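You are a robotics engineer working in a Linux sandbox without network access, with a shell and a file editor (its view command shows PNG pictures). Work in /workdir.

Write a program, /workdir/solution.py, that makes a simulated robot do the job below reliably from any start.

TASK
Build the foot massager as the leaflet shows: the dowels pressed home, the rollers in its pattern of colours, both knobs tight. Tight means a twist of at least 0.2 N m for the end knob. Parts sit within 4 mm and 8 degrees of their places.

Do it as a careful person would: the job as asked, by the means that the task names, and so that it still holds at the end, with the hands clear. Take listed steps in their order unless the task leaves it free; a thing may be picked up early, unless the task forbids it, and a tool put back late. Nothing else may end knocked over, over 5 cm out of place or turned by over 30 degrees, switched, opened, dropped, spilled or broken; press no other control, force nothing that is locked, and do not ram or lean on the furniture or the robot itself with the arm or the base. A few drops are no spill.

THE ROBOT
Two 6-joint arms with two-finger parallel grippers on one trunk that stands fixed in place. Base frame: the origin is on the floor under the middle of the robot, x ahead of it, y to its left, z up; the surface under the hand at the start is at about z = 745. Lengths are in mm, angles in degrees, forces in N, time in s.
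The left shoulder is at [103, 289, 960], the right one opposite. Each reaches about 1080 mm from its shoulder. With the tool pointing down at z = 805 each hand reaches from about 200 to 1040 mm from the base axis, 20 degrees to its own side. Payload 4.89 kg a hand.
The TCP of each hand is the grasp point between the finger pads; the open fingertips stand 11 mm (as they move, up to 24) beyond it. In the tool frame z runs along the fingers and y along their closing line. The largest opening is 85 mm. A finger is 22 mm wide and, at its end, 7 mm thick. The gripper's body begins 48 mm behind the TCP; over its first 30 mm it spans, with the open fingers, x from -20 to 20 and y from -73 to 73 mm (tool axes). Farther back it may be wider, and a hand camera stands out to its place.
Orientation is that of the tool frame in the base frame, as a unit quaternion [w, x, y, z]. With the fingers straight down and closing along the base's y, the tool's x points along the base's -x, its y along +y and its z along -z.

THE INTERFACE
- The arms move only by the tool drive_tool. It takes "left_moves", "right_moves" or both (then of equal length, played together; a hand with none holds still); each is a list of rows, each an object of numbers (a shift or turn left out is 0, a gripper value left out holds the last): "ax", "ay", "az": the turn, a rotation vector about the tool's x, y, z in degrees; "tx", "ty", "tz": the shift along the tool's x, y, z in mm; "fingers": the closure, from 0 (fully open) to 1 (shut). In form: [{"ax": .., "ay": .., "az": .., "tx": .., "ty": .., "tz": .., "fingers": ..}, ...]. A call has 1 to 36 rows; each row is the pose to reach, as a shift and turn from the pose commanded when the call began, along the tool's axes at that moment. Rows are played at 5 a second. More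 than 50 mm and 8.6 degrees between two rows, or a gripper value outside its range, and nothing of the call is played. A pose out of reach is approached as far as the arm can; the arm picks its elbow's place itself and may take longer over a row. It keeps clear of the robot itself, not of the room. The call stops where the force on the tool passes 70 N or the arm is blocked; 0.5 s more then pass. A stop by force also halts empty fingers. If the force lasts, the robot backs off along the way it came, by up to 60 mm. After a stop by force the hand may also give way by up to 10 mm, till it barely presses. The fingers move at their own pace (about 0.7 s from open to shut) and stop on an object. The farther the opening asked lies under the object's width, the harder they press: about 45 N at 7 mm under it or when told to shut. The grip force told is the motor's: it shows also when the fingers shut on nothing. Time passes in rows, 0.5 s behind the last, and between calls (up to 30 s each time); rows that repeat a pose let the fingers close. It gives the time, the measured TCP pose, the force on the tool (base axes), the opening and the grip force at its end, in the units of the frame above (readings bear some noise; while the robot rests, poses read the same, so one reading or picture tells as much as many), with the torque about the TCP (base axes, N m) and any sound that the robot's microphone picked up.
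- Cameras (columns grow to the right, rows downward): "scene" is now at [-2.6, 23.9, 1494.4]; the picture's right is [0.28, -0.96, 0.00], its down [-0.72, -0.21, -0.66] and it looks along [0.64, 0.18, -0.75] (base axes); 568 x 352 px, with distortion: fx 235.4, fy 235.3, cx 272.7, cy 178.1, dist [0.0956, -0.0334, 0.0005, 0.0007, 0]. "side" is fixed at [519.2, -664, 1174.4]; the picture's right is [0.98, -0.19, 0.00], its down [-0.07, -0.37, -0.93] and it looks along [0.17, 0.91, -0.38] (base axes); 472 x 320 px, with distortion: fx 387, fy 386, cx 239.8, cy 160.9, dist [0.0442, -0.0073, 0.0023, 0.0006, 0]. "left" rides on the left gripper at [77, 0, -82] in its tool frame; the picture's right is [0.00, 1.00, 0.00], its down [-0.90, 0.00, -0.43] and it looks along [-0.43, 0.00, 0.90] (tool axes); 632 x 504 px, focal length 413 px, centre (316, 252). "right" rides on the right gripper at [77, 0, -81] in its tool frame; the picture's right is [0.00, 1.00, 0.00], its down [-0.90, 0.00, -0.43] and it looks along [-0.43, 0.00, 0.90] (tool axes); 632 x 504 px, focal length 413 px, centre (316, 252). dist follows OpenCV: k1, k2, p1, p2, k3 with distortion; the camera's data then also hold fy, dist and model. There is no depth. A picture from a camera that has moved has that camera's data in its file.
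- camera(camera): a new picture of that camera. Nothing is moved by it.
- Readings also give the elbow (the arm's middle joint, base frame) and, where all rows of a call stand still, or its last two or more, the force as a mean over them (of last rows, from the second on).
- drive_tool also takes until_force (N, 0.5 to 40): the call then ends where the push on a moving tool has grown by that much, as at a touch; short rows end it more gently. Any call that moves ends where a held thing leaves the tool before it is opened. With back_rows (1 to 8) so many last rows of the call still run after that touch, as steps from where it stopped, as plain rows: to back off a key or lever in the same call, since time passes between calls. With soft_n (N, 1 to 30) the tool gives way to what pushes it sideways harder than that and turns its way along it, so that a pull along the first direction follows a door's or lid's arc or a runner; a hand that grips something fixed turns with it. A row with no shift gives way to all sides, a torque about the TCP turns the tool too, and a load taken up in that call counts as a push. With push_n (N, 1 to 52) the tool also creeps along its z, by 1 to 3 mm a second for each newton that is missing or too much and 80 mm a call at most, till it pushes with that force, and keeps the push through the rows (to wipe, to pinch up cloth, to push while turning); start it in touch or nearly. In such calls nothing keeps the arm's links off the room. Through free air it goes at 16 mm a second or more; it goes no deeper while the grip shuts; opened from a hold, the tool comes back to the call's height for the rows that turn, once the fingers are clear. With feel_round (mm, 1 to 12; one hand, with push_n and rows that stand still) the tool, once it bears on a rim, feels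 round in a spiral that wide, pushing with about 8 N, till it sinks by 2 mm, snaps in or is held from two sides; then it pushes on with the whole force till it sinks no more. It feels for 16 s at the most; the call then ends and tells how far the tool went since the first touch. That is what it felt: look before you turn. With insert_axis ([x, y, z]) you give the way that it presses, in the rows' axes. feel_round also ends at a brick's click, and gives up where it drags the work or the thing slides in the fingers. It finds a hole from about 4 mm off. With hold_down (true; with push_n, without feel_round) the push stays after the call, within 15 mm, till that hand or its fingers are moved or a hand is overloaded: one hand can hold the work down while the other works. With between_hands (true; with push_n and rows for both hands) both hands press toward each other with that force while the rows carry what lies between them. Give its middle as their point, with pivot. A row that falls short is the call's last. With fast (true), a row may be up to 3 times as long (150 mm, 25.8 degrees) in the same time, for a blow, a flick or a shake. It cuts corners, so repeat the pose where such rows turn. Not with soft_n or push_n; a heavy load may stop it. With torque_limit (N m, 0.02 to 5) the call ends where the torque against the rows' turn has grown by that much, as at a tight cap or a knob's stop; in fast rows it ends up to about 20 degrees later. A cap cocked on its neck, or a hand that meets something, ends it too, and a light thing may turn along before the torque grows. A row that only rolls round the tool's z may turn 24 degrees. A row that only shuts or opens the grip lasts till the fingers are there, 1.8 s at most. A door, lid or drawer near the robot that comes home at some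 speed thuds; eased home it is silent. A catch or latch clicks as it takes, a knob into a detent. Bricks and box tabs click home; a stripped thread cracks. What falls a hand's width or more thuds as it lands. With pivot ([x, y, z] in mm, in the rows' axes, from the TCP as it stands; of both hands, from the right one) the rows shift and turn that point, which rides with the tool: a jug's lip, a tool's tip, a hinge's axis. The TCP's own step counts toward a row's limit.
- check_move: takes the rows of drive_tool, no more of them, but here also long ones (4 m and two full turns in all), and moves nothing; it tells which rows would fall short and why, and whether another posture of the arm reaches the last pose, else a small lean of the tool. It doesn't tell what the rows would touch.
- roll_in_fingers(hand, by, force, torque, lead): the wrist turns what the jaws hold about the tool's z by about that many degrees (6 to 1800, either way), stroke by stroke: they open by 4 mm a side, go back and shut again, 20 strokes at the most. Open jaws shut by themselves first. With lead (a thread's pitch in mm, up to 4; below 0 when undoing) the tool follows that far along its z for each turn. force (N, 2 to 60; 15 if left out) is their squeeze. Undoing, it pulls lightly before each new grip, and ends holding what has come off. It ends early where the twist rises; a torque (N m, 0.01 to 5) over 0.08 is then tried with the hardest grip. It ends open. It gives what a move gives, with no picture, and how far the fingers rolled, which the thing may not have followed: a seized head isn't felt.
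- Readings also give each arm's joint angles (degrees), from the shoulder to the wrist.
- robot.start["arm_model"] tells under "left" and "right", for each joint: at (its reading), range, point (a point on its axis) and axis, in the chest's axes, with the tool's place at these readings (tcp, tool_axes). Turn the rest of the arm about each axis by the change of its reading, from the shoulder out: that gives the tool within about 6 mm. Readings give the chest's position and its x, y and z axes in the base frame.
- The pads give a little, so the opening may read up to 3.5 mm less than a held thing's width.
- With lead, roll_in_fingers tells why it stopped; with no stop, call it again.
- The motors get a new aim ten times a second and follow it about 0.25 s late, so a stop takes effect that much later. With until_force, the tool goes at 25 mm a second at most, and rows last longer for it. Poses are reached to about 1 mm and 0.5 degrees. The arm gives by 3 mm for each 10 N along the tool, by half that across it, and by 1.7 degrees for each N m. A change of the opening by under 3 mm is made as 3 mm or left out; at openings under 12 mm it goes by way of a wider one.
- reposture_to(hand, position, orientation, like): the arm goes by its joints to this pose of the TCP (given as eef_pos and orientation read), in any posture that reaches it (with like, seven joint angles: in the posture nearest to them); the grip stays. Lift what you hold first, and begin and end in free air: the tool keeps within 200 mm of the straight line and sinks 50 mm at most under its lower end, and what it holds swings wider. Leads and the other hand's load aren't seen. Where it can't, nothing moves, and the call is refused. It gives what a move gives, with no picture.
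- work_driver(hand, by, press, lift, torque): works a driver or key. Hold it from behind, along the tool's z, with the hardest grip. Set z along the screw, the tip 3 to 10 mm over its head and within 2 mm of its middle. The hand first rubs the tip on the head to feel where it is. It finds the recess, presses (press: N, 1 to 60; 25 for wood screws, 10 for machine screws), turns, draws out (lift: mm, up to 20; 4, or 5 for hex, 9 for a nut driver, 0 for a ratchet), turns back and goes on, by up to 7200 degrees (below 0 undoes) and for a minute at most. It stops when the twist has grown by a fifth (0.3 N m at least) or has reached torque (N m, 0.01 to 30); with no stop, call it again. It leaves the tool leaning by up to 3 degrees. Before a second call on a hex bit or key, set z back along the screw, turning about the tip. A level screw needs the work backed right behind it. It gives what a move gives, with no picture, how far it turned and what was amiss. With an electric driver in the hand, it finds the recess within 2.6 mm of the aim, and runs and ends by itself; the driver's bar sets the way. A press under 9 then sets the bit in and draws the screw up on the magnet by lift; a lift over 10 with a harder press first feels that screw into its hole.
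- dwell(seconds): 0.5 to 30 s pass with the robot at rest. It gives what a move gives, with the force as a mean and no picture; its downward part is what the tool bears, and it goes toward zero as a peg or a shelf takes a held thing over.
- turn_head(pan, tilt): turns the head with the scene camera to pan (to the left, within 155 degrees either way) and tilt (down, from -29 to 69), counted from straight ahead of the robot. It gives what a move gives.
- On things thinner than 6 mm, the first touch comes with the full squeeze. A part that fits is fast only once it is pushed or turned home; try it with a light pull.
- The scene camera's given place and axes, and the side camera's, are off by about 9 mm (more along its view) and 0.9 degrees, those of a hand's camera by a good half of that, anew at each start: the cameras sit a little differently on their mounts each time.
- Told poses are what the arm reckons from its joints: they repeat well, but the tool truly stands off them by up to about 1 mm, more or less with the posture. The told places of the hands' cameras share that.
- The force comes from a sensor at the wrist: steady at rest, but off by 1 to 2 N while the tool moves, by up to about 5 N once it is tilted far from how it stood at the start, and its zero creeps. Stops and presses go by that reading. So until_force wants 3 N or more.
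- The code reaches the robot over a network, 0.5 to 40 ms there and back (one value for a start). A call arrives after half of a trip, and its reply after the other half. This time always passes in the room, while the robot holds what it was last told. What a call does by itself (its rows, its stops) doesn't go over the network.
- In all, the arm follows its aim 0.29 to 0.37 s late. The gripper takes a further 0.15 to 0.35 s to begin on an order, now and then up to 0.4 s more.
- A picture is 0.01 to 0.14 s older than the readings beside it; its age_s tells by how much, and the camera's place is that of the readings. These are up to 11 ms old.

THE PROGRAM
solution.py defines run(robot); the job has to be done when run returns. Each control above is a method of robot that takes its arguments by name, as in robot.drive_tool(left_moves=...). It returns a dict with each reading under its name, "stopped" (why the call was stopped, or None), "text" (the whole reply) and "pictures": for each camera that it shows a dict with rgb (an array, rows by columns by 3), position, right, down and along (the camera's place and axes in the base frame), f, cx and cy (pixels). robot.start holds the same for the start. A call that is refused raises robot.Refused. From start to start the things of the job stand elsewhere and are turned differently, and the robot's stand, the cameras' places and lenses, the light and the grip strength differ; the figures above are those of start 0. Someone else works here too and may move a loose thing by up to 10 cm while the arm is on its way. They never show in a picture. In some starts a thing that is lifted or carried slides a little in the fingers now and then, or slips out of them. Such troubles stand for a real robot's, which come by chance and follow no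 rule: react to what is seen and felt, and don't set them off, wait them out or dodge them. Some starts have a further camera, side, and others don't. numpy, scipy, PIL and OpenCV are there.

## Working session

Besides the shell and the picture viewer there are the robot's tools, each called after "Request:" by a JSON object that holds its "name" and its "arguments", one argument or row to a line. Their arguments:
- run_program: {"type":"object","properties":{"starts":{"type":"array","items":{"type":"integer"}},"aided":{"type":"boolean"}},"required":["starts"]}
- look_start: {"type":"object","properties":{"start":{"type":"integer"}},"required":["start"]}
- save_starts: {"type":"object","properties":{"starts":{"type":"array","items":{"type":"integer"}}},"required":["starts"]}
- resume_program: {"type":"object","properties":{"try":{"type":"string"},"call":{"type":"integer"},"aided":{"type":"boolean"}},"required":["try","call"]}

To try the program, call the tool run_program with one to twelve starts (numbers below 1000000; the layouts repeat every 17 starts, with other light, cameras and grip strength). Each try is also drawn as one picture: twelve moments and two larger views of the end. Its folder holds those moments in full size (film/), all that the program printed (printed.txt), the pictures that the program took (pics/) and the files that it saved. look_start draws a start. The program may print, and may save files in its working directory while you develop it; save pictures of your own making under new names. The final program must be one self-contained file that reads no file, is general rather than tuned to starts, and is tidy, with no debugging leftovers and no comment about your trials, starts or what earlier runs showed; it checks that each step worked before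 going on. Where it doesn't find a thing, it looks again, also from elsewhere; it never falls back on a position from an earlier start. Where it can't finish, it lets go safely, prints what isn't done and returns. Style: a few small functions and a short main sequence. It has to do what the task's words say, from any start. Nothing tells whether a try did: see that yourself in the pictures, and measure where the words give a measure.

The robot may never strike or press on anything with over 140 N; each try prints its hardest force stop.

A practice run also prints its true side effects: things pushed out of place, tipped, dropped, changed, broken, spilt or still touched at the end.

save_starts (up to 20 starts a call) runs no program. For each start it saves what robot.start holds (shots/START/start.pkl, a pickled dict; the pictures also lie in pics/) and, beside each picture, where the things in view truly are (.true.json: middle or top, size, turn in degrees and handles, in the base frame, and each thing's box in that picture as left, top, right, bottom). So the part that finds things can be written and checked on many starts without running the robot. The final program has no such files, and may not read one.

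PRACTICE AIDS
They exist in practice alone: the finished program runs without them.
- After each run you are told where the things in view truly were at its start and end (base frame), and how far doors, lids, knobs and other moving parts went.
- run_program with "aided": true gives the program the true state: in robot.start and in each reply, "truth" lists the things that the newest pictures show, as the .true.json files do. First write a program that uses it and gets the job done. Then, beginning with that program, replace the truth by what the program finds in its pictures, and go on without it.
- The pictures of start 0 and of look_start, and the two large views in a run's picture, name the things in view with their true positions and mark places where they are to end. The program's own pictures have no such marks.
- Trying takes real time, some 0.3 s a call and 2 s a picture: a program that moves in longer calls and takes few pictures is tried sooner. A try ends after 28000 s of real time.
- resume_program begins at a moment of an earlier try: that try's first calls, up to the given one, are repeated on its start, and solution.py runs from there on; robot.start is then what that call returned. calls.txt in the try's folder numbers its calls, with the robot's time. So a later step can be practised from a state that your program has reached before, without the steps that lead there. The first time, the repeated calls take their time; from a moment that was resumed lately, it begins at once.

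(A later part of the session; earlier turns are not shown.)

```bash
cd /workdir; ./final.sh; cat src/a_head.py src/b_vision.py
```

```text
1298 solution.py
"""Builds the foot massager: dowels, rollers in the leaflet's pattern, side rail, knobs.

Lengths are in mm, angles in degrees, forces in N. A pose is a 4 x 4 matrix; that of a part
has its origin in the middle of the underside, with z up.
"""
import math
from collections import namedtuple
from contextlib import suppress
from copy import copy
from itertools import islice, product

import cv2
import numpy as np
from scipy.optimize import least_squares
from scipy.spatial.transform import Rotation

UP = np.array([0., 0., 1.])
TABLE = 745.
DOWELS, RODS = (27, -27), (81, -81)                     # along the frame, left one first
BASE_TOP, SHOULDER, DOWEL_TOP, ROD_TOP = 16, 138, 150, 164      # above the table
TIP = 3.4                                               # the radius of a rod's threaded end
REACH = 807                                             # from a shoulder to the end of its forearm
STUDDED_LAYERS = [('brown', 'red'), ('red', 'brown')] * 2
RIBBED_LAYERS = [('ribbed', 'ribbed')] * 3


class Setback(Exception):
    """A step went wrong in a way that a fresh look and another attempt may put right."""


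# ---------------------------------------------------------------- geometry

def wrap(angle):
    return (angle + 180) % 360 - 180


def heading(angle):
    return np.array([math.cos(math.radians(angle)), math.sin(math.radians(angle)), 0.])


def azimuth(vector):
    return math.degrees(math.atan2(vector[1], vector[0]))


def pose(place=(0, 0, 0), turn=(0, 0, 0)):
    """The pose at a place, turned by a rotation vector."""
    matrix = np.eye(4)
    matrix[:3, :3], matrix[:3, 3] = cv2.Rodrigues(np.radians(np.array(turn, float)))[0], place
    return matrix


def change_of(matrix):
    """The shift and the rotation vector of a pose."""
    return np.r_[matrix[:3, 3], Rotation.from_matrix(matrix[:3, :3]).as_rotvec(degrees=True)]


def inverse(matrix):
    return np.linalg.inv(matrix)


def carry(matrix, points):
    return np.asarray(points) @ matrix[:3, :3].T + matrix[:3, 3]


def place_of(matrix):
    return matrix[:3, 3].copy()


def yaw_of(matrix):
    return azimuth(matrix[:3, 0])


def circle(radius, z, x=0):
    return np.array([radius * heading(a) + [x, 0, z] for a in range(0, 360, 10)])


def cylinder(radius, bottom, top, x=0):
    return np.vstack([circle(radius, bottom, x), circle(radius, top, x)])


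def slab(length, width, radius, z):
    corner = np.array([radius * heading(a) + [length / 2 - radius, width / 2 - radius, z] for a in (0, 30, 60, 90)])
    return np.vstack([corner * [i, j, 1] for i, j in product((1, -1), repeat=2)])


def box(*spans):
    return np.array(list(product(*spans)), float)


# ---------------------------------------------------------------- pictures

def told_pose(data):
    camera = pose(data['position'])
    camera[:3, :3] = np.column_stack([data['right'], data['down'], data['along']])
    return camera


class Picture:
    """A camera picture with its pose and its colours relative to the green table top."""

    def __init__(self, data, mount, tool=pose()):
        self.data, self.tool, self.pose = data, tool, tool @ mount
        self.rgb = cv2.GaussianBlur(data['rgb'].astype('f4'), (0, 0), .8)
        red, green, blue = cv2.split(cv2.GaussianBlur(self.rgb, (0, 0), .9) + 3)
        warm, cold = np.log(red / green), np.log(blue / green)
        lit = (green > np.percentile(green, 30)) & (cold < .15)
        top = lit & (warm < np.percentile(warm[lit], 8) + .07)
        self.warm, self.cold = warm - np.median(warm[top]), cold - np.median(cold[top])
        self.light = green / np.median(green[top])
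        around = cv2.morphologyEx(np.minimum(self.light, 1), cv2.MORPH_CLOSE, np.ones((61, 61)))
        self.table = ((self.warm < .11) & (self.cold < .2) & (self.light > .5 * around)).astype('f4')
        self.shown = np.ones_like(self.table)

    def pixels(self, points):
        """Where points given in the camera's own frame appear."""
        ray = points[..., :2] / np.maximum(points[..., 2:], 1)
        if 'dist' in self.data:
            square = np.minimum((ray ** 2).sum(-1, keepdims=True), 2.2)
            ray = ray * (1 + self.data['dist'][0] * square + self.data['dist'][1] * square ** 2)
        return ray * self.data['f'] + [self.data['cx'] - .5, self.data['cy'] - .5]

    def project(self, points):
        return self.pixels(carry(inverse(self.pose), points))

    def at(self, layer, points):
        return sample(layer, self.project(points))

    def without(self, bodies):
        """The same picture, with what lies in line with some convex bodies marked as not shown."""
        masked = copy(self)
        masked.shown = self.shown.copy()
        for body in bodies:
            cv2.fillConvexPoly(masked.shown, cv2.convexHull(self.project(body).clip(-9000, 9000).astype('i4')), 0)
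        return masked


def sample(layer, pixels, how=cv2.INTER_LINEAR):
    return cv2.remap(layer, np.atleast_2d(pixels).reshape(-1, pixels.shape[-2], 2).astype('f4'), None, how)


# An outline is a convex body with the mix of red, green and blue that is greater inside than around it.
BRIGHT, HOLE, DARK, WARM, GREEN, ANY = (1, 0, 0), (-1, 0, 0), (0, -1, 0), (2, -2, 0), (-2, 2, 0), None
Edge = namedtuple('Edge', 'points normals pixels tried')


def trace(picture, in_camera, body, cue, reach):
    """Finds the edge of a body within some pixels of where it is expected."""
    corners = picture.pixels(carry(in_camera, body))
    ring = cv2.convexHull(corners.astype('f4'), returnPoints=False)[:, 0]
    ring = np.r_[ring, ring[0]]
    way = np.r_[0, np.cumsum(np.linalg.norm(np.diff(corners[ring], axis=0), axis=1))]
    stops = np.linspace(0, way[-1], int(np.clip(way[-1] / 2.5, 16, 240)), endpoint=False)
    side = np.searchsorted(way, stops, 'right') - 1
    share = ((stops - way[side]) / np.diff(way)[side])[:, None]
    points = body[ring[side]] * (1 - share) + body[ring[side + 1]] * share
    normals = np.diff(corners[ring], axis=0)[side, ::-1] * [1, -1] / np.diff(way)[side, None]
    steps = np.arange(-reach - 1.5, reach + 1.6, .5)
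    expected = picture.pixels(carry(in_camera, points))
    lines = expected[:, None] + normals[:, None] * steps[:, None]
    rgb = sample(picture.rgb, lines, cv2.INTER_CUBIC)
    fall = (rgb[:, :-4] - rgb[:, 4:]) / (rgb.mean((1, 2), keepdims=True) + 10)
    fall = fall @ cue if cue else np.linalg.norm(fall, axis=2) / 1.5
    low, mid, high = fall[:, :-2], fall[:, 1:-1], fall[:, 2:]
    peaks = mid * (mid > .08) * (mid >= low) * (mid >= high) * np.exp(-.5 * (steps[3:-3] / reach) ** 2)
    best = np.arange(len(stops)), peaks.argmax(1)
    offset = steps[3:-3][best[1]] + .25 * (low - high)[best] / np.minimum((low + high - 2 * mid)[best], -1e-6)
    shown = sample(picture.shown, lines, cv2.INTER_NEAREST).all(1)
    good = shown & (peaks[best] > 0)
    return Edge(points[good], normals[good], (expected + normals * offset[:, None])[good], shown.sum())


def fit(views, placing, spread, reaches):
    """Fits unknowns of the given spread, so that the outlines of each (picture, outlines) meet its edges.

    placing(unknowns) gives the pose of each view's outlines in its camera.
    Returns the unknowns and, for each view and outline, how many edge points agree and how many were tried.
    """
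    spread = np.array(spread, float)
    x = np.zeros(len(spread))

    def misses(x):
        return [[((picture.pixels(carry(placed, edge.points)) - edge.pixels) * edge.normals).sum(1) for edge in found]
                for (picture, _), placed, found in zip(views, placing(x * spread), edges)]

    def cost(x):
        miss = np.concatenate([part for view in misses(x) for part in view]) * 4 / reach
        return np.r_[np.sign(miss) * np.sqrt(np.log1p(miss ** 2)), 2 * x]

    for reach in reaches:
        edges = [[trace(picture, placed, body, cue, reach) for body, cue in outlines]
                 for (picture, outlines), placed in zip(views, placing(x * spread))]
        x = least_squares(cost, x, method='lm', xtol=1e-4, ftol=1e-4).x
    return x * spread, [np.array([[(abs(miss) < 1.3).sum(), edge.tried] for miss, edge in zip(*view)])
                        for view in zip(misses(x), edges)]


def locate(views, guess, spread, reaches=(8, 4, 2)):
    """Refines a pose (spread: shift and turn in its own axes); also tells what share of its outlines is seen."""
    if not views:
        return guess, 0
    free = np.flatnonzero(spread)
    cameras = [inverse(picture.pose) for picture, _ in views]

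    def moved(x):
        change = np.zeros(6)
        change[free] = x
        return guess @ pose(change[:3], change[3:])

    x, counts = fit(views, lambda x: cameras @ moved(x), np.array(spread)[free], reaches)
    agreed, tried = np.vstack(counts).sum(0)
    return moved(x), agreed / max(tried, 30)
```

```bash
cd /workdir; cat src/c_parts.py
```

```text
# ---------------------------------------------------------------- the parts

# A part is held at grip_height and grip_along from its middle, by the pads so far behind the fingertips.
# It can be held alike at every turn by its symmetry.
Kind = namedtuple('Kind', 'length width height grip_height pad symmetry outlines in_hand on_frame grip_along', defaults=[0])


def peg(radius, bottom, top, chamfer, x=0):
    return np.vstack([cylinder(radius, bottom + chamfer, top - chamfer, x), cylinder(radius - chamfer, bottom, top, x)])


def roller(height, radius):
    body = np.vstack([cylinder(18.3, 0, height), cylinder(radius, 3.6, height - 3.6)])
    bore = circle(6.5, height - 1.1), HOLE
    return Kind(39, 39, height, height - 10, 10, 15, [(body, WARM), bore], [(body, ANY), bore], [(circle(18.3, height), ANY)])


def plank(*holes):
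    top = slab(226, 54, 20, 16)
    rims, whole = [circle(radius, 16, x) for radius, places in holes for x in places], (np.vstack([top, top - 16 * UP]), WARM)
    dark, green = ([(rim, cue) for rim in rims] for cue in (HOLE, GREEN))
    return Kind(226, 54, 16, 13, 10, 180, [(top, BRIGHT)] + dark, [whole] + green, [whole] + dark)


KNOB = np.vstack([cylinder(14.3, 0, 19), circle(12.5, 21), circle(5, 23)])
KINDS = {
    'frame': plank((6.2, DOWELS)), 'rail': plank((6.8, DOWELS), (4.8, RODS)),
    'stand': Kind(100, 50, 27, 0, 0, 180, [(slab(100, 50, 5, 27), BRIGHT)], [], []),
    'dowel': Kind(12, 12, 143, 127, 16, 15, *([(peg(6, bottom, 143, 2), ANY)] for bottom in (22, 0, 8))),
    'knob': Kind(28, 28, 22, 15, 10, 15, *([(KNOB, cue)] for cue in (DARK, ANY, ANY))),
    'ribbed': roller(40, 20.2), 'red': roller(30, 19.5), 'brown': roller(30, 19.5),
}
COLOURS = {**dict.fromkeys(KINDS, 'wood'), 'red': 'red', 'brown': 'brown', 'knob': 'black'}
CELL = 2.5


def toppled(kind, quarters):
    """The pose of a round part that has fallen over by quarter turns, its top toward x."""
    upright = KINDS[kind]
    middle = (upright.width if quarters == 1 else upright.height) / 2
    return pose(UP * middle, (0, 90 * quarters, 0)) @ pose(-UP * upright.height / 2)


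def fallen_kind(kind, quarters):
    _, width, height = KINDS[kind][:3]
    body = {'knob': KNOB, 'dowel': peg(6, 0, height, 2)}.get(kind, roller(height, width / 2).outlines[0][0])
    outlines = [[(carry(toppled(kind, quarters), body), DARK if kind == 'knob' else WARM)]] * 3
    if quarters == 2:
        return Kind(width, width, height, height / 2, 7, 15, *outlines)
    return Kind(height, width, width, width / 2, 7, 360 if kind == 'knob' else 180, *outlines, 52 * (kind == 'dowel'))


class Part:
    """A part at a pose; fallen counts the quarter turns by which it is not upright."""

    def __init__(self, kind, where, fallen=0):
        self.kind, self.pose, self.fallen, self.leans, self.share = kind, where, fallen, False, 0
        vars(self).update((fallen_kind(kind, fallen) if fallen else KINDS[kind])._asdict())
        self.oblong, self.span, self.turn = self.length != self.width, self.width, 0

    @property
    def place(self):
        return place_of(self.pose)

    def regarded(self, turn, along=0):
        """The same part with its axes turned, to be held along those. Held askew, it spans more than its width."""
        other, change = copy(self), pose(turn=UP * turn)
        other.pose, other.outlines = self.pose @ change, [(carry(inverse(change), body), cue) for body, cue in self.outlines]
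        other.span = abs(heading(turn)[:2]) @ (self.width, self.length)
        other.width = min(self.width, self.length) if turn % 90 else other.span
        other.turn, other.grip_along = 90 * round(turn / 90), along
        return other

    def holds(self):
        """The ways to hold a part just for moving it: also off its middle and, if it lies, by its ends or askew."""
        turns = range(0, self.symmetry, 15) if self.fallen == 1 and self.kind != 'dowel' else [0]
        alongs = self.length * np.array([0, .3, -.3, .44, -.44] if self.oblong else [0, .15, -.15])
        return [self.regarded(turn, along) for turn in turns for along in ([0] if turn % 90 else alongs)]

    def body(self, margin):
        if not self.oblong:
            return cylinder(self.width / 2 + margin, -margin, self.height + margin)
        return np.vstack([slab(self.length + 2 * margin, self.width + 2 * margin, 10, z) for z in (0, self.height)])

    def spine(self):
        """Points along the middle of the underside."""
        half = max(self.length - self.width, 0) / 2
        return np.outer(np.linspace(-half, half, 1 + int(half / 10)), (1, 0, 0))

    def posts(self):
        """The part as upright cylinders: x, y, radius, top."""
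        radius = self.width / 2 + 3 * self.oblong
        return [[x, y, radius, z + self.height] for x, y, z in carry(self.pose, self.spine())]

    def distance_to(self, points):
        """How far points lie outside the part's ground."""
        return outside(carry(inverse(self.pose), points[..., :3]), self.length, self.width)

    def contains(self, point):
        return self.distance_to(point) < 0 and point[2] < self.place[2] + self.height - 5

    def covered_by(self, posts):
        """What share of the part's ground is taken by posts that stand 10 mm apart."""
        return 100 * (self.distance_to(posts) < 0).sum() / (self.length * self.width)

    def colour(self, pictures):
        """The colour of the part's top. A sheen pales it, so the warmest view decides on red."""
        ring = carry(self.pose, circle(min(12, .3 * self.width), self.height))
        tones = np.median([[picture.at(layer, ring) for layer in (picture.warm, picture.cold, picture.light)]
                           for picture in pictures], axis=(2, 3))
        warm, cold, light = np.median(tones, 0)
        if tones[:, 0].max() > .7:
            return 'red' if cold > -.2 else 'other'
        if light - 3 * cold > 1.07 and .2 < warm < .48 and cold < -.05:
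            return 'wood'
        return 'other' if abs(cold) > .27 or light > .9 else 'brown' if warm > .29 else 'black'

    def confirmed(self, pictures, reaches=(8, 4, 2)):
        """Sets the pose right by the part's edges in pictures, if enough of them are there."""
        spread = (5, 5, 0, 0, 0, self.oblong * (15 if self.fallen else 3))
        found, self.share = locate([(picture, self.outlines) for picture in pictures], self.pose, spread, reaches)
        if self.share > .52:
            self.pose = found
        return bool(self.share > .52)

    def leaning(self, pictures):
        """The same part, fitted with its height and lean left free. Its pose stays level; its outlines take the lean."""
        other, middle = copy(self), UP * self.height / 2
        outlines = [(body - middle, ANY if self.place[2] > TABLE + 8 else cue) for body, cue in self.outlines]
        spread = 5, 5, 4, 12 * (not self.fallen), 12, 15 * self.oblong
        found, other.share = locate([(picture, outlines) for picture in pictures], self.pose @ pose(middle), spread, (12, 8, 8, 4, 2))
        lowest = max(TABLE, carry(found, outlines[0][0])[:, 2].min() - self.height * (self.kind == 'rail'))
        other.pose, other.leans = pose([*found[:2, 3], lowest], UP * yaw_of(found)), found[2, 2] < math.cos(math.radians(4))
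        other.outlines = [(carry(inverse(other.pose) @ found, body), cue) for body, cue in outlines]
        return other


def ways_to_rest(kind, where):
    """How a round part may have come to rest at a place."""
    if kind == 'dowel':
        return [Part(kind, where @ pose(turn=UP * yaw), 1) for yaw in range(0, 180, 15)]
    lying = [Part(kind, where @ pose(turn=UP * yaw), 1) for yaw in range(0, fallen_kind(kind, 1).symmetry, 30)]
    return [Part(kind, where)] + lying + [Part(kind, where, 2)] * (kind == 'knob')


def grid(table, depths, alongs, z=0):
    return carry(table, np.stack(np.meshgrid(depths, alongs, [z], indexing='ij'), -1)[:, :, 0])


def find_table(pictures, yaws):
    """The pose of the table's front left corner: x runs to the back, y to the left, where the wall is."""
    depths, alongs = np.arange(100, 1400, 5.), np.arange(-1200, 1200, 5.)
    layers = [(picture, picture.table * picture.shown, np.minimum(picture.light, 1) ** 2) for picture in pictures]

    def front(yaw):
        points = grid(pose(UP * TABLE, UP * yaw), depths, alongs)
        green = np.max([picture.at(table * light, points) for picture, table, light in layers], 0).sum(1)
        rise = green[3:] - green[:-3]
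        return rise.max(), yaw, depths[rise.argmax()] + 7.5

    _, yaw, depth = max(map(front, yaws))
    level = pose(UP * TABLE, UP * yaw)
    points = grid(level, depth + np.arange(15, 400, 5.), alongs)
    green = np.max([picture.at(table, points) for picture, table, _ in layers], 0).mean(0)
    drop = green[:-3] - green[3:] + np.convolve(green, np.r_[-np.ones(20), np.ones(20)] / 20, 'same')[2:-1]
    return level @ pose((depth, alongs[drop.argmax()] + 7.5, 0))


def kit_middle(picture, table):
    """How far along the table the wooden things lie."""
    alongs = np.arange(-1800, 0, 5.)
    points = grid(table, np.arange(20, 420, 5.), alongs, 16)
    wood = (picture.at(picture.warm, points) > .3) & (picture.at(picture.cold, points) < -.1)
    return np.median(alongs[np.nonzero(wood)[1]])


def outside(points, length, width):
    """How far points lie outside a disc or a rounded oblong."""
    radius = width / 2 if length == width else min(width / 2, 14)
    beyond = abs(points[..., :2]) - [length / 2 - radius, width / 2 - radius]
    return np.linalg.norm(np.maximum(beyond, 0), axis=-1) - radius


def footprint(length, width, yaw):
    """A map template that rewards something solid of that size with bare table around it."""
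    steps = np.arange(-(size := int(length / 2 / CELL) + 6), size + 1) * CELL
    gap = outside(grid(pose(turn=-UP * yaw), steps, steps), length, width)
    inside, around = (gap < -2) & (gap > -12), (gap > 3) & (gap < 10)
    return (inside / inside.sum() - around / around.sum()).astype('f4')


class Survey:
    """A top view of the table, made from several pictures."""

    def __init__(self, pictures, table, middle):
        self.pictures, self.yaw = pictures, yaw_of(table)
        self.points = grid(table, np.arange(0, 560, CELL), np.arange(middle - 620, min(middle + 620, 0), CELL))
        self.seen = np.any([picture.at(picture.shown, self.points) > .99 for picture in pictures], 0)

    def solid(self, height):
        """The cells where no picture shows bare table, neither at its level nor through that height."""
        bare = [picture.at(picture.table * picture.shown, self.points + UP * z) > .5
                for picture in self.pictures for z in (0, height)]
        return self.seen & ~np.any(bare, 0)

    def candidates(self, kind, known, least=.55, fallen=0):
        """Parts of a kind where its footprint fits the map, clear of known parts, the best fit first."""
        length, width, height = (fallen_kind(kind, fallen) if fallen else KINDS[kind])[:3]
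        solid, yaws = self.solid(height - 3).astype('f4'), range(0, 180, 3) if length > width else [0]
        scores = np.array([cv2.filter2D(solid, -1, footprint(length, width, yaw), borderType=cv2.BORDER_CONSTANT)
                           for yaw in yaws])
        for part in known:
            scores[:, part.distance_to(self.points) < width / 2 - 4] = 0
        while scores.max() > least:
            turn, row, column = np.unravel_index(scores.argmax(), scores.shape)
            part = Part(kind, pose(self.points[row, column], UP * (self.yaw + yaws[turn])), fallen)
            scores[:, part.distance_to(self.points) < width / 2 - 4] = 0
            if self.showing(part):
                yield part

    def showing(self, part):
        top = carry(part.pose, circle(10, part.height))
        return [picture for picture in self.pictures if picture.at(picture.shown, top).mean() > .7]

    def loose_parts(self, planks):
        parts = []
        for stand in self.candidates('stand', planks):
            if stand.colour(self.showing(stand)) == 'wood' and stand.confirmed(self.showing(stand)):
                dowels = [Part('dowel', stand.pose @ pose((x, 0, 4))) for x in (-27, 27)]
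                parts = [stand] + [dowel for dowel in dowels if dowel.confirmed(self.showing(stand))]
                break
        for kinds in ('red', 'brown', 'ribbed'), ('knob',):
            for found in self.candidates(kinds[0], planks + parts):
                kind = {COLOURS[kind]: kind for kind in kinds}.get(found.colour(self.showing(found)))
                if kind and (part := self.as_it_lies(kind, found.pose)):
                    parts.append(part)
        return parts

    def as_it_lies(self, kind, where):
        """A round part at about a place, upright or fallen over, whichever fits the pictures best; or None."""
        upright, *fallen = ways_to_rest(kind, where)
        pictures = self.showing(upright)
        parts = [upright] * upright.confirmed(pictures)
        if upright.share < .8:
            parts += [part for part in fallen if part.confirmed(pictures, (8, 4, 2, 2)) and part.share > upright.share + .08]
        parts = [part for part in parts if kind != 'knob' or part.share > .62]
        return max(parts, key=lambda part: part.share, default=None)

    def strays(self, kind, known, fixtures):
        """A keener search for a missing part, which may lie against or on something else. Gives one at the most."""
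        found = list(islice(self.candidates(kind, known, .3, int(kind == 'dowel')), 15))
        places = [part.pose for part in found if not part.oblong]
        places += [plank.pose @ pose(point + (0, y, plank.height)) for plank in known if kind != 'rail'
                   if plank.kind in ('frame', 'rail', 'stand') for point in plank.spine() for y in (-18, 0, 18)]
        guesses = [part for part in found if part.oblong] + [part for place in places for part in ways_to_rest(kind, place)]
        parts = [guess.leaning(pictures) for guess in guesses
                 if (pictures := self.showing(guess)) and guess.colour(pictures) == COLOURS[kind]]
        parts = [part for part in parts if part.covered_by(fixtures) < .45 and not any(other.contains(part.place) for other in known)]
        parts.sort(key=lambda part: -part.share)
        say('  strays', [(p.place.round(), p.fallen, round(float(p.share), 2)) for p in parts[:6]])  # DEV
        return [part for part in parts[:1] if part.share > .55]

    def strangers(self, parts):
        """Whatever else stands on the table, as upright cylinders. Broad things are leaflets, which lean back."""
        solid = self.solid(13)
        broad = cv2.dilate(cv2.erode((solid | ~self.seen).astype('u1'), np.ones((30, 30))), np.ones((34, 34)))
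        slope = np.minimum(8 + 1.8 * CELL * cv2.distanceTransform(broad, cv2.DIST_L2, 3), 280)
        tops = TABLE + np.where(cv2.dilate(broad, np.ones((9, 9))), slope, np.where(self.solid(45), 125, 40))
        solid &= np.all([part.distance_to(self.points) > 16 for part in parts], 0)
        solid = cv2.morphologyEx(solid.astype('u1'), cv2.MORPH_OPEN, np.ones((5, 5)))
        posts = np.dstack([self.points[..., :2], np.full(tops.shape, 5.), tops])
        return posts[::4, ::4][solid[::4, ::4] > 0]


def open_fingers(steady, mount):
    """A hand's picture as taken from a mount, with the outlines of the open finger pads."""
    knuckles = [box((-15, 15), (side * inner, side * 80), (front, -60))
                for side in (1, -1) for inner, front in ((38, -22), (54, 2))]
    tip = [(sign * (8 + 2.8 * math.cos(a)), 8 + 2.8 * math.sin(a)) for a in np.linspace(0, 1.57, 5) for sign in (1, -1)]
    pads = [(np.array([[x, side * y, z] for x, z in tip + [(10.8, -26), (-10.8, -26)] for y in (42.75, 49.3)]), DARK)
            for side in (1, -1)]
    steady.pose = mount
    return steady.without(knuckles), pads


def by_fingers(steady, mount):
    """Shifts a camera's mount to where it sees the finger pads; also tells how many of their edge points agree."""
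    shift, counts = fit([open_fingers(steady, mount)], lambda x: [inverse(mount @ pose(x))], (6, 6, 10), (30, 15, 6, 3))
    return mount @ pose(shift), counts[0][:, 0].min()


def remount(pictures, mount):
    for picture in pictures:
        picture.pose = picture.tool @ mount
    return mount


def calibrate(pictures, mount, table, middle):
    """How a hand camera truly sits on its tool, from the planks' edges and those of its own open fingers."""
    steady = Picture(dict(pictures[0].data, rgb=np.percentile([picture.data['rgb'] for picture in pictures], 70, axis=0)), mount)
    guesses = box((-8, 0, 8), (-8, 0, 8), (-14, 0, 14))
    told = mount  # DEV
    mount = remount(pictures, max((by_fingers(steady, mount @ pose(guess)) for guess in guesses), key=lambda fit: fit[1])[0])
    shift = place_of(inverse(told) @ mount)  # DEV
    chart = Survey(pictures, table, middle)
    planks = [plank for plank in chart.candidates('frame', [], .5) if plank.colour(chart.showing(plank)) == 'wood'][:2]
    sights = [(picture, n) for picture in pictures for n, plank in enumerate(planks)
              if picture.at(picture.shown, carry(plank.pose, plank.outlines[0][0])).mean() > .45]
    if len(sights) < 2:
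        raise Setback('a hand camera saw too little to be calibrated')
    in_tool = np.array([inverse(picture.tool) @ planks[n].pose for picture, n in sights])

    def placing(x):
        shifts = np.array([pose((dx, dy, x[6]), UP * yaw) for dx, dy, yaw in x[7:].reshape(-1, 3)])
        return inverse(mount @ pose(x[:3], x[3:6])) @ np.r_[[pose()], in_tool @ shifts[[n for _, n in sights]]]

    views = [open_fingers(steady, mount)] + [(picture, planks[n].outlines) for picture, n in sights]
    x, counts = fit(views, placing, [3, 3, 3, .8, .8, .8, 1] + [10, 10, 2] * len(planks), (16, 12, 6, 3, 2))
    agreed, tried = np.sum([count.sum(0) for count in counts], 0)
    say('  calib', len(planks), len(sights), shift.round(1), x.round(1), round(agreed / tried, 2), counts[0].sum(0))  # DEV
    if agreed < .6 * tried:
        raise Setback('a hand camera could not be calibrated')
    return remount(pictures, mount @ pose(x[:3], x[3:6]))
```

```bash
cd /workdir; cat src/d_arm.py src/e_bench.py
```

```text
# ---------------------------------------------------------------- the arms

def tool_pose(place, yaw, tilt):
    """Fingers down, the camera behind them as seen along yaw; a tilt below 0 points them ahead."""
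    return pose(place, UP * yaw) @ pose(turn=(0, 180 + tilt, 0))


def yaw_and_tilt(tool):
    yaw = azimuth(tool[:3, 1]) - 90
    return yaw, -math.degrees(math.asin(np.clip(tool[:3, 2] @ heading(yaw), -1, 1)))


def raised(matrix, by):
    return pose(UP * by) @ matrix


def fingertip(gap):
    """How far the fingertips stand beyond the TCP."""
    return np.interp(gap, (12, 40, 68, 85), (24, 22.5, 17, 11))


def grip_on(part, tilt):
    """The pose of an upright part in a tool that holds it with that tilt."""
    angle = math.radians(tilt)
    height = max(part.grip_height, 2.5 + part.pad * math.cos(angle) + 11 * abs(math.sin(angle)))
    return inverse(tool_pose((part.grip_along, 0, height), 0, tilt) @ pose(UP * (part.pad - fingertip(part.width))))


def viewpoint(point, yaw, tilt, height):
    """The tool pose at a height from which the camera sees a point well clear of the fingers."""
    tool = tool_pose(UP * height, yaw, tilt)
    camera, ray = carry(tool, (77, 0, -82)), tool[:3, :3] @ (-.233, 0, .972)
    return pose(point - camera - ray * (point[2] - camera[2]) / ray[2]) @ tool


def hand_spheres(gap):
    """The gripper, its camera and the wrist as spheres in the tool frame: x, y, z, radius."""
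    tip, half = fingertip(gap), gap / 2
    finger = [(half + 4.5, tip - 5, 5), (half + 7, tip - 16, 7), (half + 7, tip - 28, 7),
              (half + 13, tip - 38, 10), (half + 21, tip - 49, 12)]
    return np.array([(x * (12 - radius / 2), side * y, z, radius) for y, z, radius in finger
                     for x in (-.65, .65) for side in (1, -1)]
                    + [(0, y, -68, 21) for y in (-42, -21, 0, 21, 42)] + [(0, y, -88, 21) for y in (-50, 50)]
                    + [(-40, y, z, 18) for y in (-15, 15) for z in (-98, -112)] + [(55, 0, -110, 18), (81, 0, -100, 26)]
                    + [(0, 0, -108, 32), (0, 0, -135, 40), (0, 0, -180, 45), (0, 0, -242, 62)])


class Arm:
    def __init__(self, robot, side, table):
        self.robot, self.side, self.sign, self.table = robot, side, 1 if side == 'left' else -1, table
        self.base = np.add(robot.start['arm_model'][side]['point'][0], robot.start['chest position'])
        self.held = self.grip = self.first_grip = self.tilt = None
        self.heard = ''
        self.read(robot.start)
        self.mount, self.mount_error = inverse(self.tool) @ told_pose(robot.start['pictures'][side]), 8

    def read(self, reply):
        self.tool = pose(reply[self.side + '_eef_pos'])
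        self.tool[:3, :3] = Rotation.from_quat(np.roll(reply[self.side + '_orientation'], -1)).as_matrix()
        self.gap = reply[self.side + '_finger_gap']
        self.force, self.moment = np.array(reply[self.side + '_force']), np.array(reply[self.side + '_moment'])
        self.stopped = reply.get('stopped') or next((key for key in reply if 'leant on' in key), None)
        self.heard += str(reply.get('heard') or '')

    def posture(self, tools):
        """For tool poses: three points along the wrist's housing, how far the arm stretches, and the wrist's roll."""
        along, wrist = tools[..., :3, 2], tools[..., :3, 3] - 242 * tools[..., :3, 2] - self.base
        swing = np.arctan2(wrist[..., 1], wrist[..., 0]) + self.sign * np.arcsin(
            134 / np.maximum(np.hypot(wrist[..., 0], wrist[..., 1]), 134))
        across = np.stack([-np.sin(swing), np.cos(swing), 0 * swing], -1)
        link = np.cross(along, across)
        link /= np.linalg.norm(link, axis=-1, keepdims=True)
        housing = np.stack([wrist - 100 * link + self.sign * aside * across for aside in (134, 67, 0)], -2)
        roll = np.degrees(np.arctan2((link * tools[..., :3, 1]).sum(-1), -(link * tools[..., :3, 0]).sum(-1)))
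        return self.base + housing, np.linalg.norm(housing[..., 0, :], axis=-1), roll

    def bulk(self, tools, spheres):
        """For tool poses: the centres and radii of the hand's and the wrist's spheres, and their room to the wall."""
        hand = spheres[:, :3] @ tools[:, :3, :3].swapaxes(1, 2) + tools[:, None, :3, 3]
        centres, radii = np.concatenate([hand, self.posture(tools)[0]], 1), np.r_[spheres[:, 3], 70, 60, 68]
        return centres, radii, (-carry(inverse(self.table), centres)[..., 1] - radii).min(1)

    def within_reach(self, tool):
        """A pose, drawn toward the shoulder if the arm is too short for it."""
        while self.posture(tool)[1] > REACH + 2:
            tool = pose(-heading(azimuth(place_of(tool) - self.base))) @ tool
        return tool

    def path(self, goal, step):
        """Poses on the straight way to a goal, turning the way that the wrist allows and swerving from the wall."""
        start, end = place_of(self.tool), place_of(goal)
        (yaw, tilt), (end_yaw, end_tilt) = yaw_and_tilt(self.tool), yaw_and_tilt(goal)
        housing, _, roll = self.posture(np.array([self.tool, goal]))
        turn = roll[0] - roll[1] + wrap(azimuth(housing[1, 0] - self.base) - azimuth(housing[0, 0] - self.base))
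        turn += wrap(end_yaw - yaw - turn)
        rows = math.ceil(max(np.linalg.norm(end - start) / step, math.hypot(turn, end_tilt - tilt) / 7.5, 1))
        poses = np.array([tool_pose(start + (end - start) * t, yaw + turn * t, tilt + (end_tilt - tilt) * t)
                          for t in np.linspace(0, 1, 3 * rows + 1)])
        swerve = 0
        for _ in range(3):
            room = self.bulk(poses, self.spheres())[2]
            lacking = np.maximum(min(room[0], room[-1], 5) - room, 0)
            poses[:, :3, 3] -= np.outer(lacking, self.table[:3, 1])
            swerve += lacking.max()
        return [*map(self.within_reach, poses[3:-1:3] if swerve < 3 else poses[1:-1]), goal]

    def drive(self, rows, **options):
        self.read(self.robot.drive_tool(**{self.side + '_moves': rows}, **options))

    def move(self, goal, gap=None, step=40, **options):
        """Goes straight to a pose. With until_force, it tells whether it touched something on the way."""
        for _ in range(4):
            poses = self.path(goal, step)
            rows = [dict(zip(('tx', 'ty', 'tz', 'ax', 'ay', 'az'), change_of(shift).tolist()))
                    for shift in inverse(self.tool) @ poses[:35]]
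            if gap is not None:
                rows[0]['fingers'] = 1 - gap / 85
            self.drive(rows + rows[-1:], **options)
            self.check_hold()
            arrived = len(poses) == len(rows) and np.linalg.norm(place_of(self.tool) - place_of(goal)) < 4
            if 'until_force' in options and len(poses) == len(rows):
                return bool(self.stopped) or not arrived
            if arrived:
                return False
            if self.stopped:
                break
        raise Setback(f'the {self.side} arm did not get where it should: {self.stopped}')

    def rise(self, height):
        if self.tool[2, 3] < height - 3:
            self.move(self.within_reach(raised(self.tool, height - self.tool[2, 3])))

    def safe_height(self):
        """The TCP height at which the hand and its load pass over everything on the table."""
        return TABLE + (335 if self.held and self.held.kind == 'dowel' else 240)

    def travel(self, goal, gap=None):
        """Goes up, across and down to a pose."""
        self.rise(self.safe_height())
        self.move(self.within_reach(raised(goal, max(0, self.safe_height() - goal[2, 3]))), gap)
        if goal[2, 3] < self.safe_height():
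            self.move(self.within_reach(goal))

    def open(self, gap, lift=0):
        self.held = None
        self.drive([{'fingers': 1 - gap / 85}, {'tz': -lift}])

    def shut(self):
        self.drive([{'fingers': 1.}] * 2)

    def check_hold(self):
        if self.held and self.gap < self.held.width - 6:
            kind, self.held = self.held.kind, None
            raise Setback(f'a {kind} part slipped out of the fingers')

    def load(self):
        """The pose of the held part."""
        return self.tool @ self.grip

    def spheres(self):
        """The hand and what it holds, as spheres in the tool frame."""
        if not self.held:
            return hand_spheres(85)
        load = [[*point, self.held.width / 2] for point in carry(self.grip, self.held.spine())]
        return np.vstack([hand_spheres(self.gap), load])

    def bring(self, goal, **options):
        """Moves the held part to a pose."""
        return self.move(goal @ inverse(self.grip), **options)

    def line_up(self, goal):
        """Brings the held part to a pose, then corrects what the arm missed."""
        for _ in range(4):
            self.bring(goal)
            if abs(carry(self.load() - goal, self.held.spine()))[:, :2].max() < .4:
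                break

    def look(self):
        data = self.robot.camera(camera=self.side)['pictures'][self.side]
        tip, half, margin = fingertip(self.gap), self.gap / 2, self.mount_error
        fingers = [box((-11 - margin, 11 + margin), (side * (half - margin), side * (half + width + margin)),
                       (tip - back + margin, tip - 60))
                   for side in (1, -1) for width, back in ((8, 0), (14, 6), (34, 33), (45, 55))]
        picture = Picture(data, self.mount, self.tool).without(carry(self.tool, body) for body in fingers)
        if self.held:
            self.measure_grip(picture)
            return picture.without([carry(self.load(), self.held.body(2))])
        return picture

    def measure_grip(self, picture):
        """Finds how the held part sits in the fingers. Of a dowel, a picture tells only how it has swung."""
        middle = pose(UP * self.held.grip_height)
        views = [(picture, [(body - place_of(middle), cue) for body, cue in self.held.in_hand])]
        slides, spread = ([0], (0, 1, 0, .3, 3, 0)) if self.held.kind == 'dowel' else ([0, 7, 14, 21], (3, 1, 3, .3, 3, .3))
        guesses = [(0, (8, 4, 3))] + [(slid, (20, 10, 5, 3)) for slid in slides]
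        found, share = max((locate(views, raised(self.load() @ middle, -slid), spread, reaches) for slid, reaches in guesses),
                           key=lambda fit: fit[1])
        say('  grip', self.held.kind, round(share, 2), show(inverse(self.tool @ self.first_grip @ middle) @ found))  # DEV
        if share > .5:
            self.grip = inverse(self.tool) @ found @ inverse(middle)
# ---------------------------------------------------------------- the workplace

Choice = namedtuple('Choice', 'cost tool')
TILTS = (0, -7, 7, -14, 14, -21, 21, -28, 28, -35, 35)


class Bench:
    """The table, the loose parts on it, and the massager as far as it is built."""

    def __init__(self, robot):
        self.robot = robot
        self.working = self.frame = self.strangers = self.sought = None
        self.parts, self.fitted, self.surveys, self.holds_tried = [], [], 0, []
        self.fixtures = np.zeros((0, 4))                # the strangers that were there from the beginning
        scene = Picture(data := robot.start['pictures']['scene'], told_pose(data))
        self.table = find_table([scene], np.arange(-80, 80, 2)) @ pose((0, -25, 0))
        self.middle = kit_middle(scene, self.table)
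        self.arms = [Arm(robot, side, self.table) for side in ('left', 'right')]

    # What is where.

    def on_frame(self, part):
        """A fitted part, whose pose is kept relative to the frame, where it now is."""
        return Part(part.kind, self.frame.pose @ part.pose)

    def others(self, part):
        return [other for other in self.parts if not part or np.linalg.norm(other.place - part.place) > 12]

    def posts(self, ignoring=None):
        things = self.others(ignoring) + [self.on_frame(part) for part in self.fitted]
        posts = [post for part in things + [self.frame] for post in part.posts()]
        rods = [[*carry(self.frame.pose, (x, 0, 0))[:2], 6, TABLE + ROD_TOP] for x in RODS]
        return np.vstack([posts, rods, self.strangers])

    def seen_from_above(self, picture, frame, fitted, height):
        """A picture without what the pegs and the fitted parts hide of the frame at some height."""
        bodies = [cylinder(8, 0, ROD_TOP, x) for x in RODS] + [carry(part.pose, part.body(2)) for part in fitted]
        return picture.without(carry(frame, body.clip((-np.inf, -np.inf, height))) for body in bodies if body[:, 2].max() > height + 5)

    def fit_frame(self, pictures, guess, fitted, reaches=(12, 6, 3, 2)):
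        """The frame's pose by its base and by what is uppermost on each peg, and the share of these that is seen."""
        outlines, uppermost = {BASE_TOP: list(KINDS['frame'].outlines), ROD_TOP: []}, {}
        for x in DOWELS + RODS:
            stack = [part for part in fitted if part.kind == 'rail' or part.place[0] == x]
            covers = [part for part in stack if part.kind not in ('dowel', 'knob')][-1:]
            covered = max([BASE_TOP] + [part.place[2] + part.height for part in covers])
            uppermost.update(dict.fromkeys(covers, covered))
            pegs = [(6, covered, SHOULDER), (TIP, max(covered, SHOULDER), ROD_TOP)] if x in RODS else [(6, covered, DOWEL_TOP)] * bool(stack)
            outlines[ROD_TOP] += [(peg(radius, bottom - 1, top, radius / 4, x), ANY) for radius, bottom, top in pegs if top - bottom > 20]
            if x in DOWELS and stack and covered < DOWEL_TOP:
                outlines[ROD_TOP].append((circle(4, DOWEL_TOP, x), BRIGHT))
        for part, height in uppermost.items():
            outlines.setdefault(height, []).extend((carry(part.pose, body), cue) for body, cue in part.on_frame)
        views = [(self.seen_from_above(picture, guess, fitted, height), outlines[height])
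                 for picture in pictures for height in outlines if outlines[height]]
        return locate(views, pose([*guess[:2, 3], TABLE], UP * yaw_of(guess)), (5, 5, .7, 0, 0, 3), reaches)

    def measure_frame(self, pictures, added=()):
        """Sets the frame's pose right, if it is seen about where it was."""
        fitted = self.fitted + list(added)
        found, share = self.fit_frame(pictures, self.frame.pose, fitted)
        if share < .6:
            roughly, _ = self.fit_frame(pictures, self.frame.pose, fitted, (36, 24, 12, 6))
            found, share = max((found, share), self.fit_frame(pictures, roughly, fitted), key=lambda fit: fit[1])
        say('  frame', round(share, 2), show(inverse(self.frame.pose) @ found)[[0, 1, 2, 5]], 'truth', true_frame(found))  # DEV
        if share > .46:
            self.frame.pose = found
        return share > .46

    def costs(self, arm, tools, spheres, posts=np.zeros((0, 4)), reach=REACH):
        """How awkward each tool pose is when come at from above; infinite out of reach or in collision."""
        tools = np.array(tools)
        housing, stretch, roll = arm.posture(tools)
        centres, radii, wall = arm.bulk(tools, spheres)
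        distance = np.linalg.norm(posts[:, :2] - tools[:, :2, 3].mean(0), axis=1)
        posts = posts[distance < np.where(posts[:, 3] > TABLE + 100, 380, 220)]
        aside = np.linalg.norm(centres[:, :, None, :2] - posts[:, :2], axis=-1) - posts[:, 2]
        apart = np.hypot(np.maximum(aside, 0), np.maximum(centres[..., 2:] - posts[:, 3], 0)) - radii[:, None]
        room = np.minimum(wall, apart.min((1, 2), initial=99))
        from_other_arm = np.linalg.norm(housing - arm.base * (1, -1, 1), axis=-1).min(1)
        possible = (room > 1) & (stretch < reach) & (stretch > 260) & (abs(roll) < 165) & (from_other_arm > 380)
        cost = 2 * np.maximum(12 - room, 0) + .3 * np.maximum(stretch - 770, 0) + .02 * abs(roll)
        return np.where(possible, cost, np.inf)

    def best_pose(self, arm, part, tilt, where, view_height, posts):
        """The best way to hold a part at a pose with that tilt, turned as its shape allows."""
        yaws = yaw_of(where) + np.arange(0, 360, part.symmetry)
        tools = np.array([pose(place_of(where), UP * yaw) for yaw in yaws]) @ inverse(grip_on(part, tilt))
        above = [raised(tool, view_height - tool[2, 3]) for tool in tools]
        spheres = hand_spheres(part.span + 14)
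        cost = self.costs(arm, tools, spheres, posts) + self.costs(arm, above, spheres, reach=REACH + 35 * (part.kind == 'rail'))
        return Choice(cost.min() + abs(tilt) / 2, tools[cost.argmin()])

    # Looking.

    def use(self, arm):
        """Gets the other arm out of the way."""
        for idle in self.arms:
            if idle is not arm and self.working in (idle, None):
                self.park(idle)
        self.working = arm
        return arm

    def park(self, arm):
        """Takes a hand up beside the head, where the other arm passes under it."""
        yaws = yaw_of(self.table) + arm.sign * np.arange(10, -61, -10)
        tools = [tool_pose(arm.base + 240 * heading(yaw) + 460 * UP, yaw, 0) for yaw in yaws]
        arm.travel(tools[np.argmin(self.costs(arm, tools, arm.spheres()) + np.arange(len(tools)))])

    def view(self, arm, point, yaw, height=TABLE + 335):
        """A picture of a point from high above, as near to looking along yaw as the arm can."""
        ways = list(product(range(-60, 61, 15), range(0, -36, -7), (0, 60, 120)))
        tools = [viewpoint(point - short * heading(yaw + turn), yaw + turn, tilt, height) for turn, tilt, short in ways]
        cost = self.costs(arm, tools, arm.spheres()) + abs(np.array(ways)) @ (.4, 1, .5)
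        if np.isfinite(cost.min()):
            self.use(arm).travel(tools[cost.argmin()], None if arm.held else 85)
            return arm.look()

    def sweep(self):
        """Each arm's pictures of its half of the kit, from elsewhere each time, and of a sought place from all round."""
        turn, shift = ((0, 0), (25, 40), (-25, -40), (45, -20), (-45, 20))[self.surveys % 5]
        self.surveys += 1
        views = {}
        for arm in self.arms:
            spots = [*carry(self.table, [(depth, min(self.middle + arm.sign * along + shift, -130), 0)
                                         for depth, alongs in ((110, (390, 190, -10)), (330, (-10, 190, 390))) for along in alongs])]
            if self.sought is not None and arm.sign * (carry(inverse(self.table), self.sought)[1] - self.middle) > 0:
                spots += [self.sought + 100 * heading(turn + angle) for angle in range(0, 360, 72)]
            taken = [self.view(arm, spot, yaw_of(self.table) + turn) for spot in spots]
            views[arm] = [picture for picture in taken if picture]
        return views

    def survey(self, wanted):
        """Finds the frame and all loose parts anew; the first time also the cameras' mounts and the table's edges."""
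        views = self.sweep()
        pictures = sum(views.values(), [])
        if self.strangers is None:
            for arm in self.arms:
                arm.mount, arm.mount_error = calibrate(views[arm], arm.mount, self.table, self.middle), 1.5
            self.table[:] = find_table(pictures, yaw_of(self.table) + np.arange(-2, 2.1, .5))
        self.find_planks(Survey(pictures, self.table, self.middle))
        chart = Survey([self.seen_from_above(picture, self.frame.pose, self.fitted, BASE_TOP) for picture in pictures],
                       self.table, self.middle)
        self.parts += chart.loose_parts([self.frame] + self.parts)
        kinds = [part.kind for part in self.parts + self.fitted + [arm.held for arm in self.arms if arm.held]]
        if kinds.count(wanted) < [step.kind for step in STEPS].count(wanted):
            self.parts += chart.strays(wanted, [self.frame] + self.parts, self.fixtures)
        self.strangers = chart.strangers([self.frame] + self.parts)
        if not len(self.fixtures):
            self.fixtures = self.strangers
        self.map = chart  # DEV

    def find_planks(self, chart):
        """The frame is the plank that has its rods; another one is the rail."""
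        planks, fits = list(islice(chart.candidates('frame', [], .6), 3)), []
        for plank in planks:
            plank.confirmed(chart.showing(plank))
            if heading(yaw_of(plank.pose)) @ self.table[:3, 1] < 0:
                plank.pose = plank.pose @ pose(turn=UP * 180)
            fits.append((*self.fit_frame(chart.showing(plank), plank.pose, self.fitted), plank))
        say('  planks', [(place_of(f[0]), round(f[1], 2)) for f in fits])  # DEV
        found, share, frame = max(fits, key=lambda fit: fit[1], default=(None, 0, None))
        rails = [Part('rail', plank.pose) for plank in planks if plank is not frame]
        rails = [rail for rail in rails if rail.confirmed(chart.showing(rail))]
        if share < .5 or not (rails or self.fitted):
            raise Setback('the frame and the rail were not both found')
        self.frame, self.parts = Part('frame', found), rails[:1]
```

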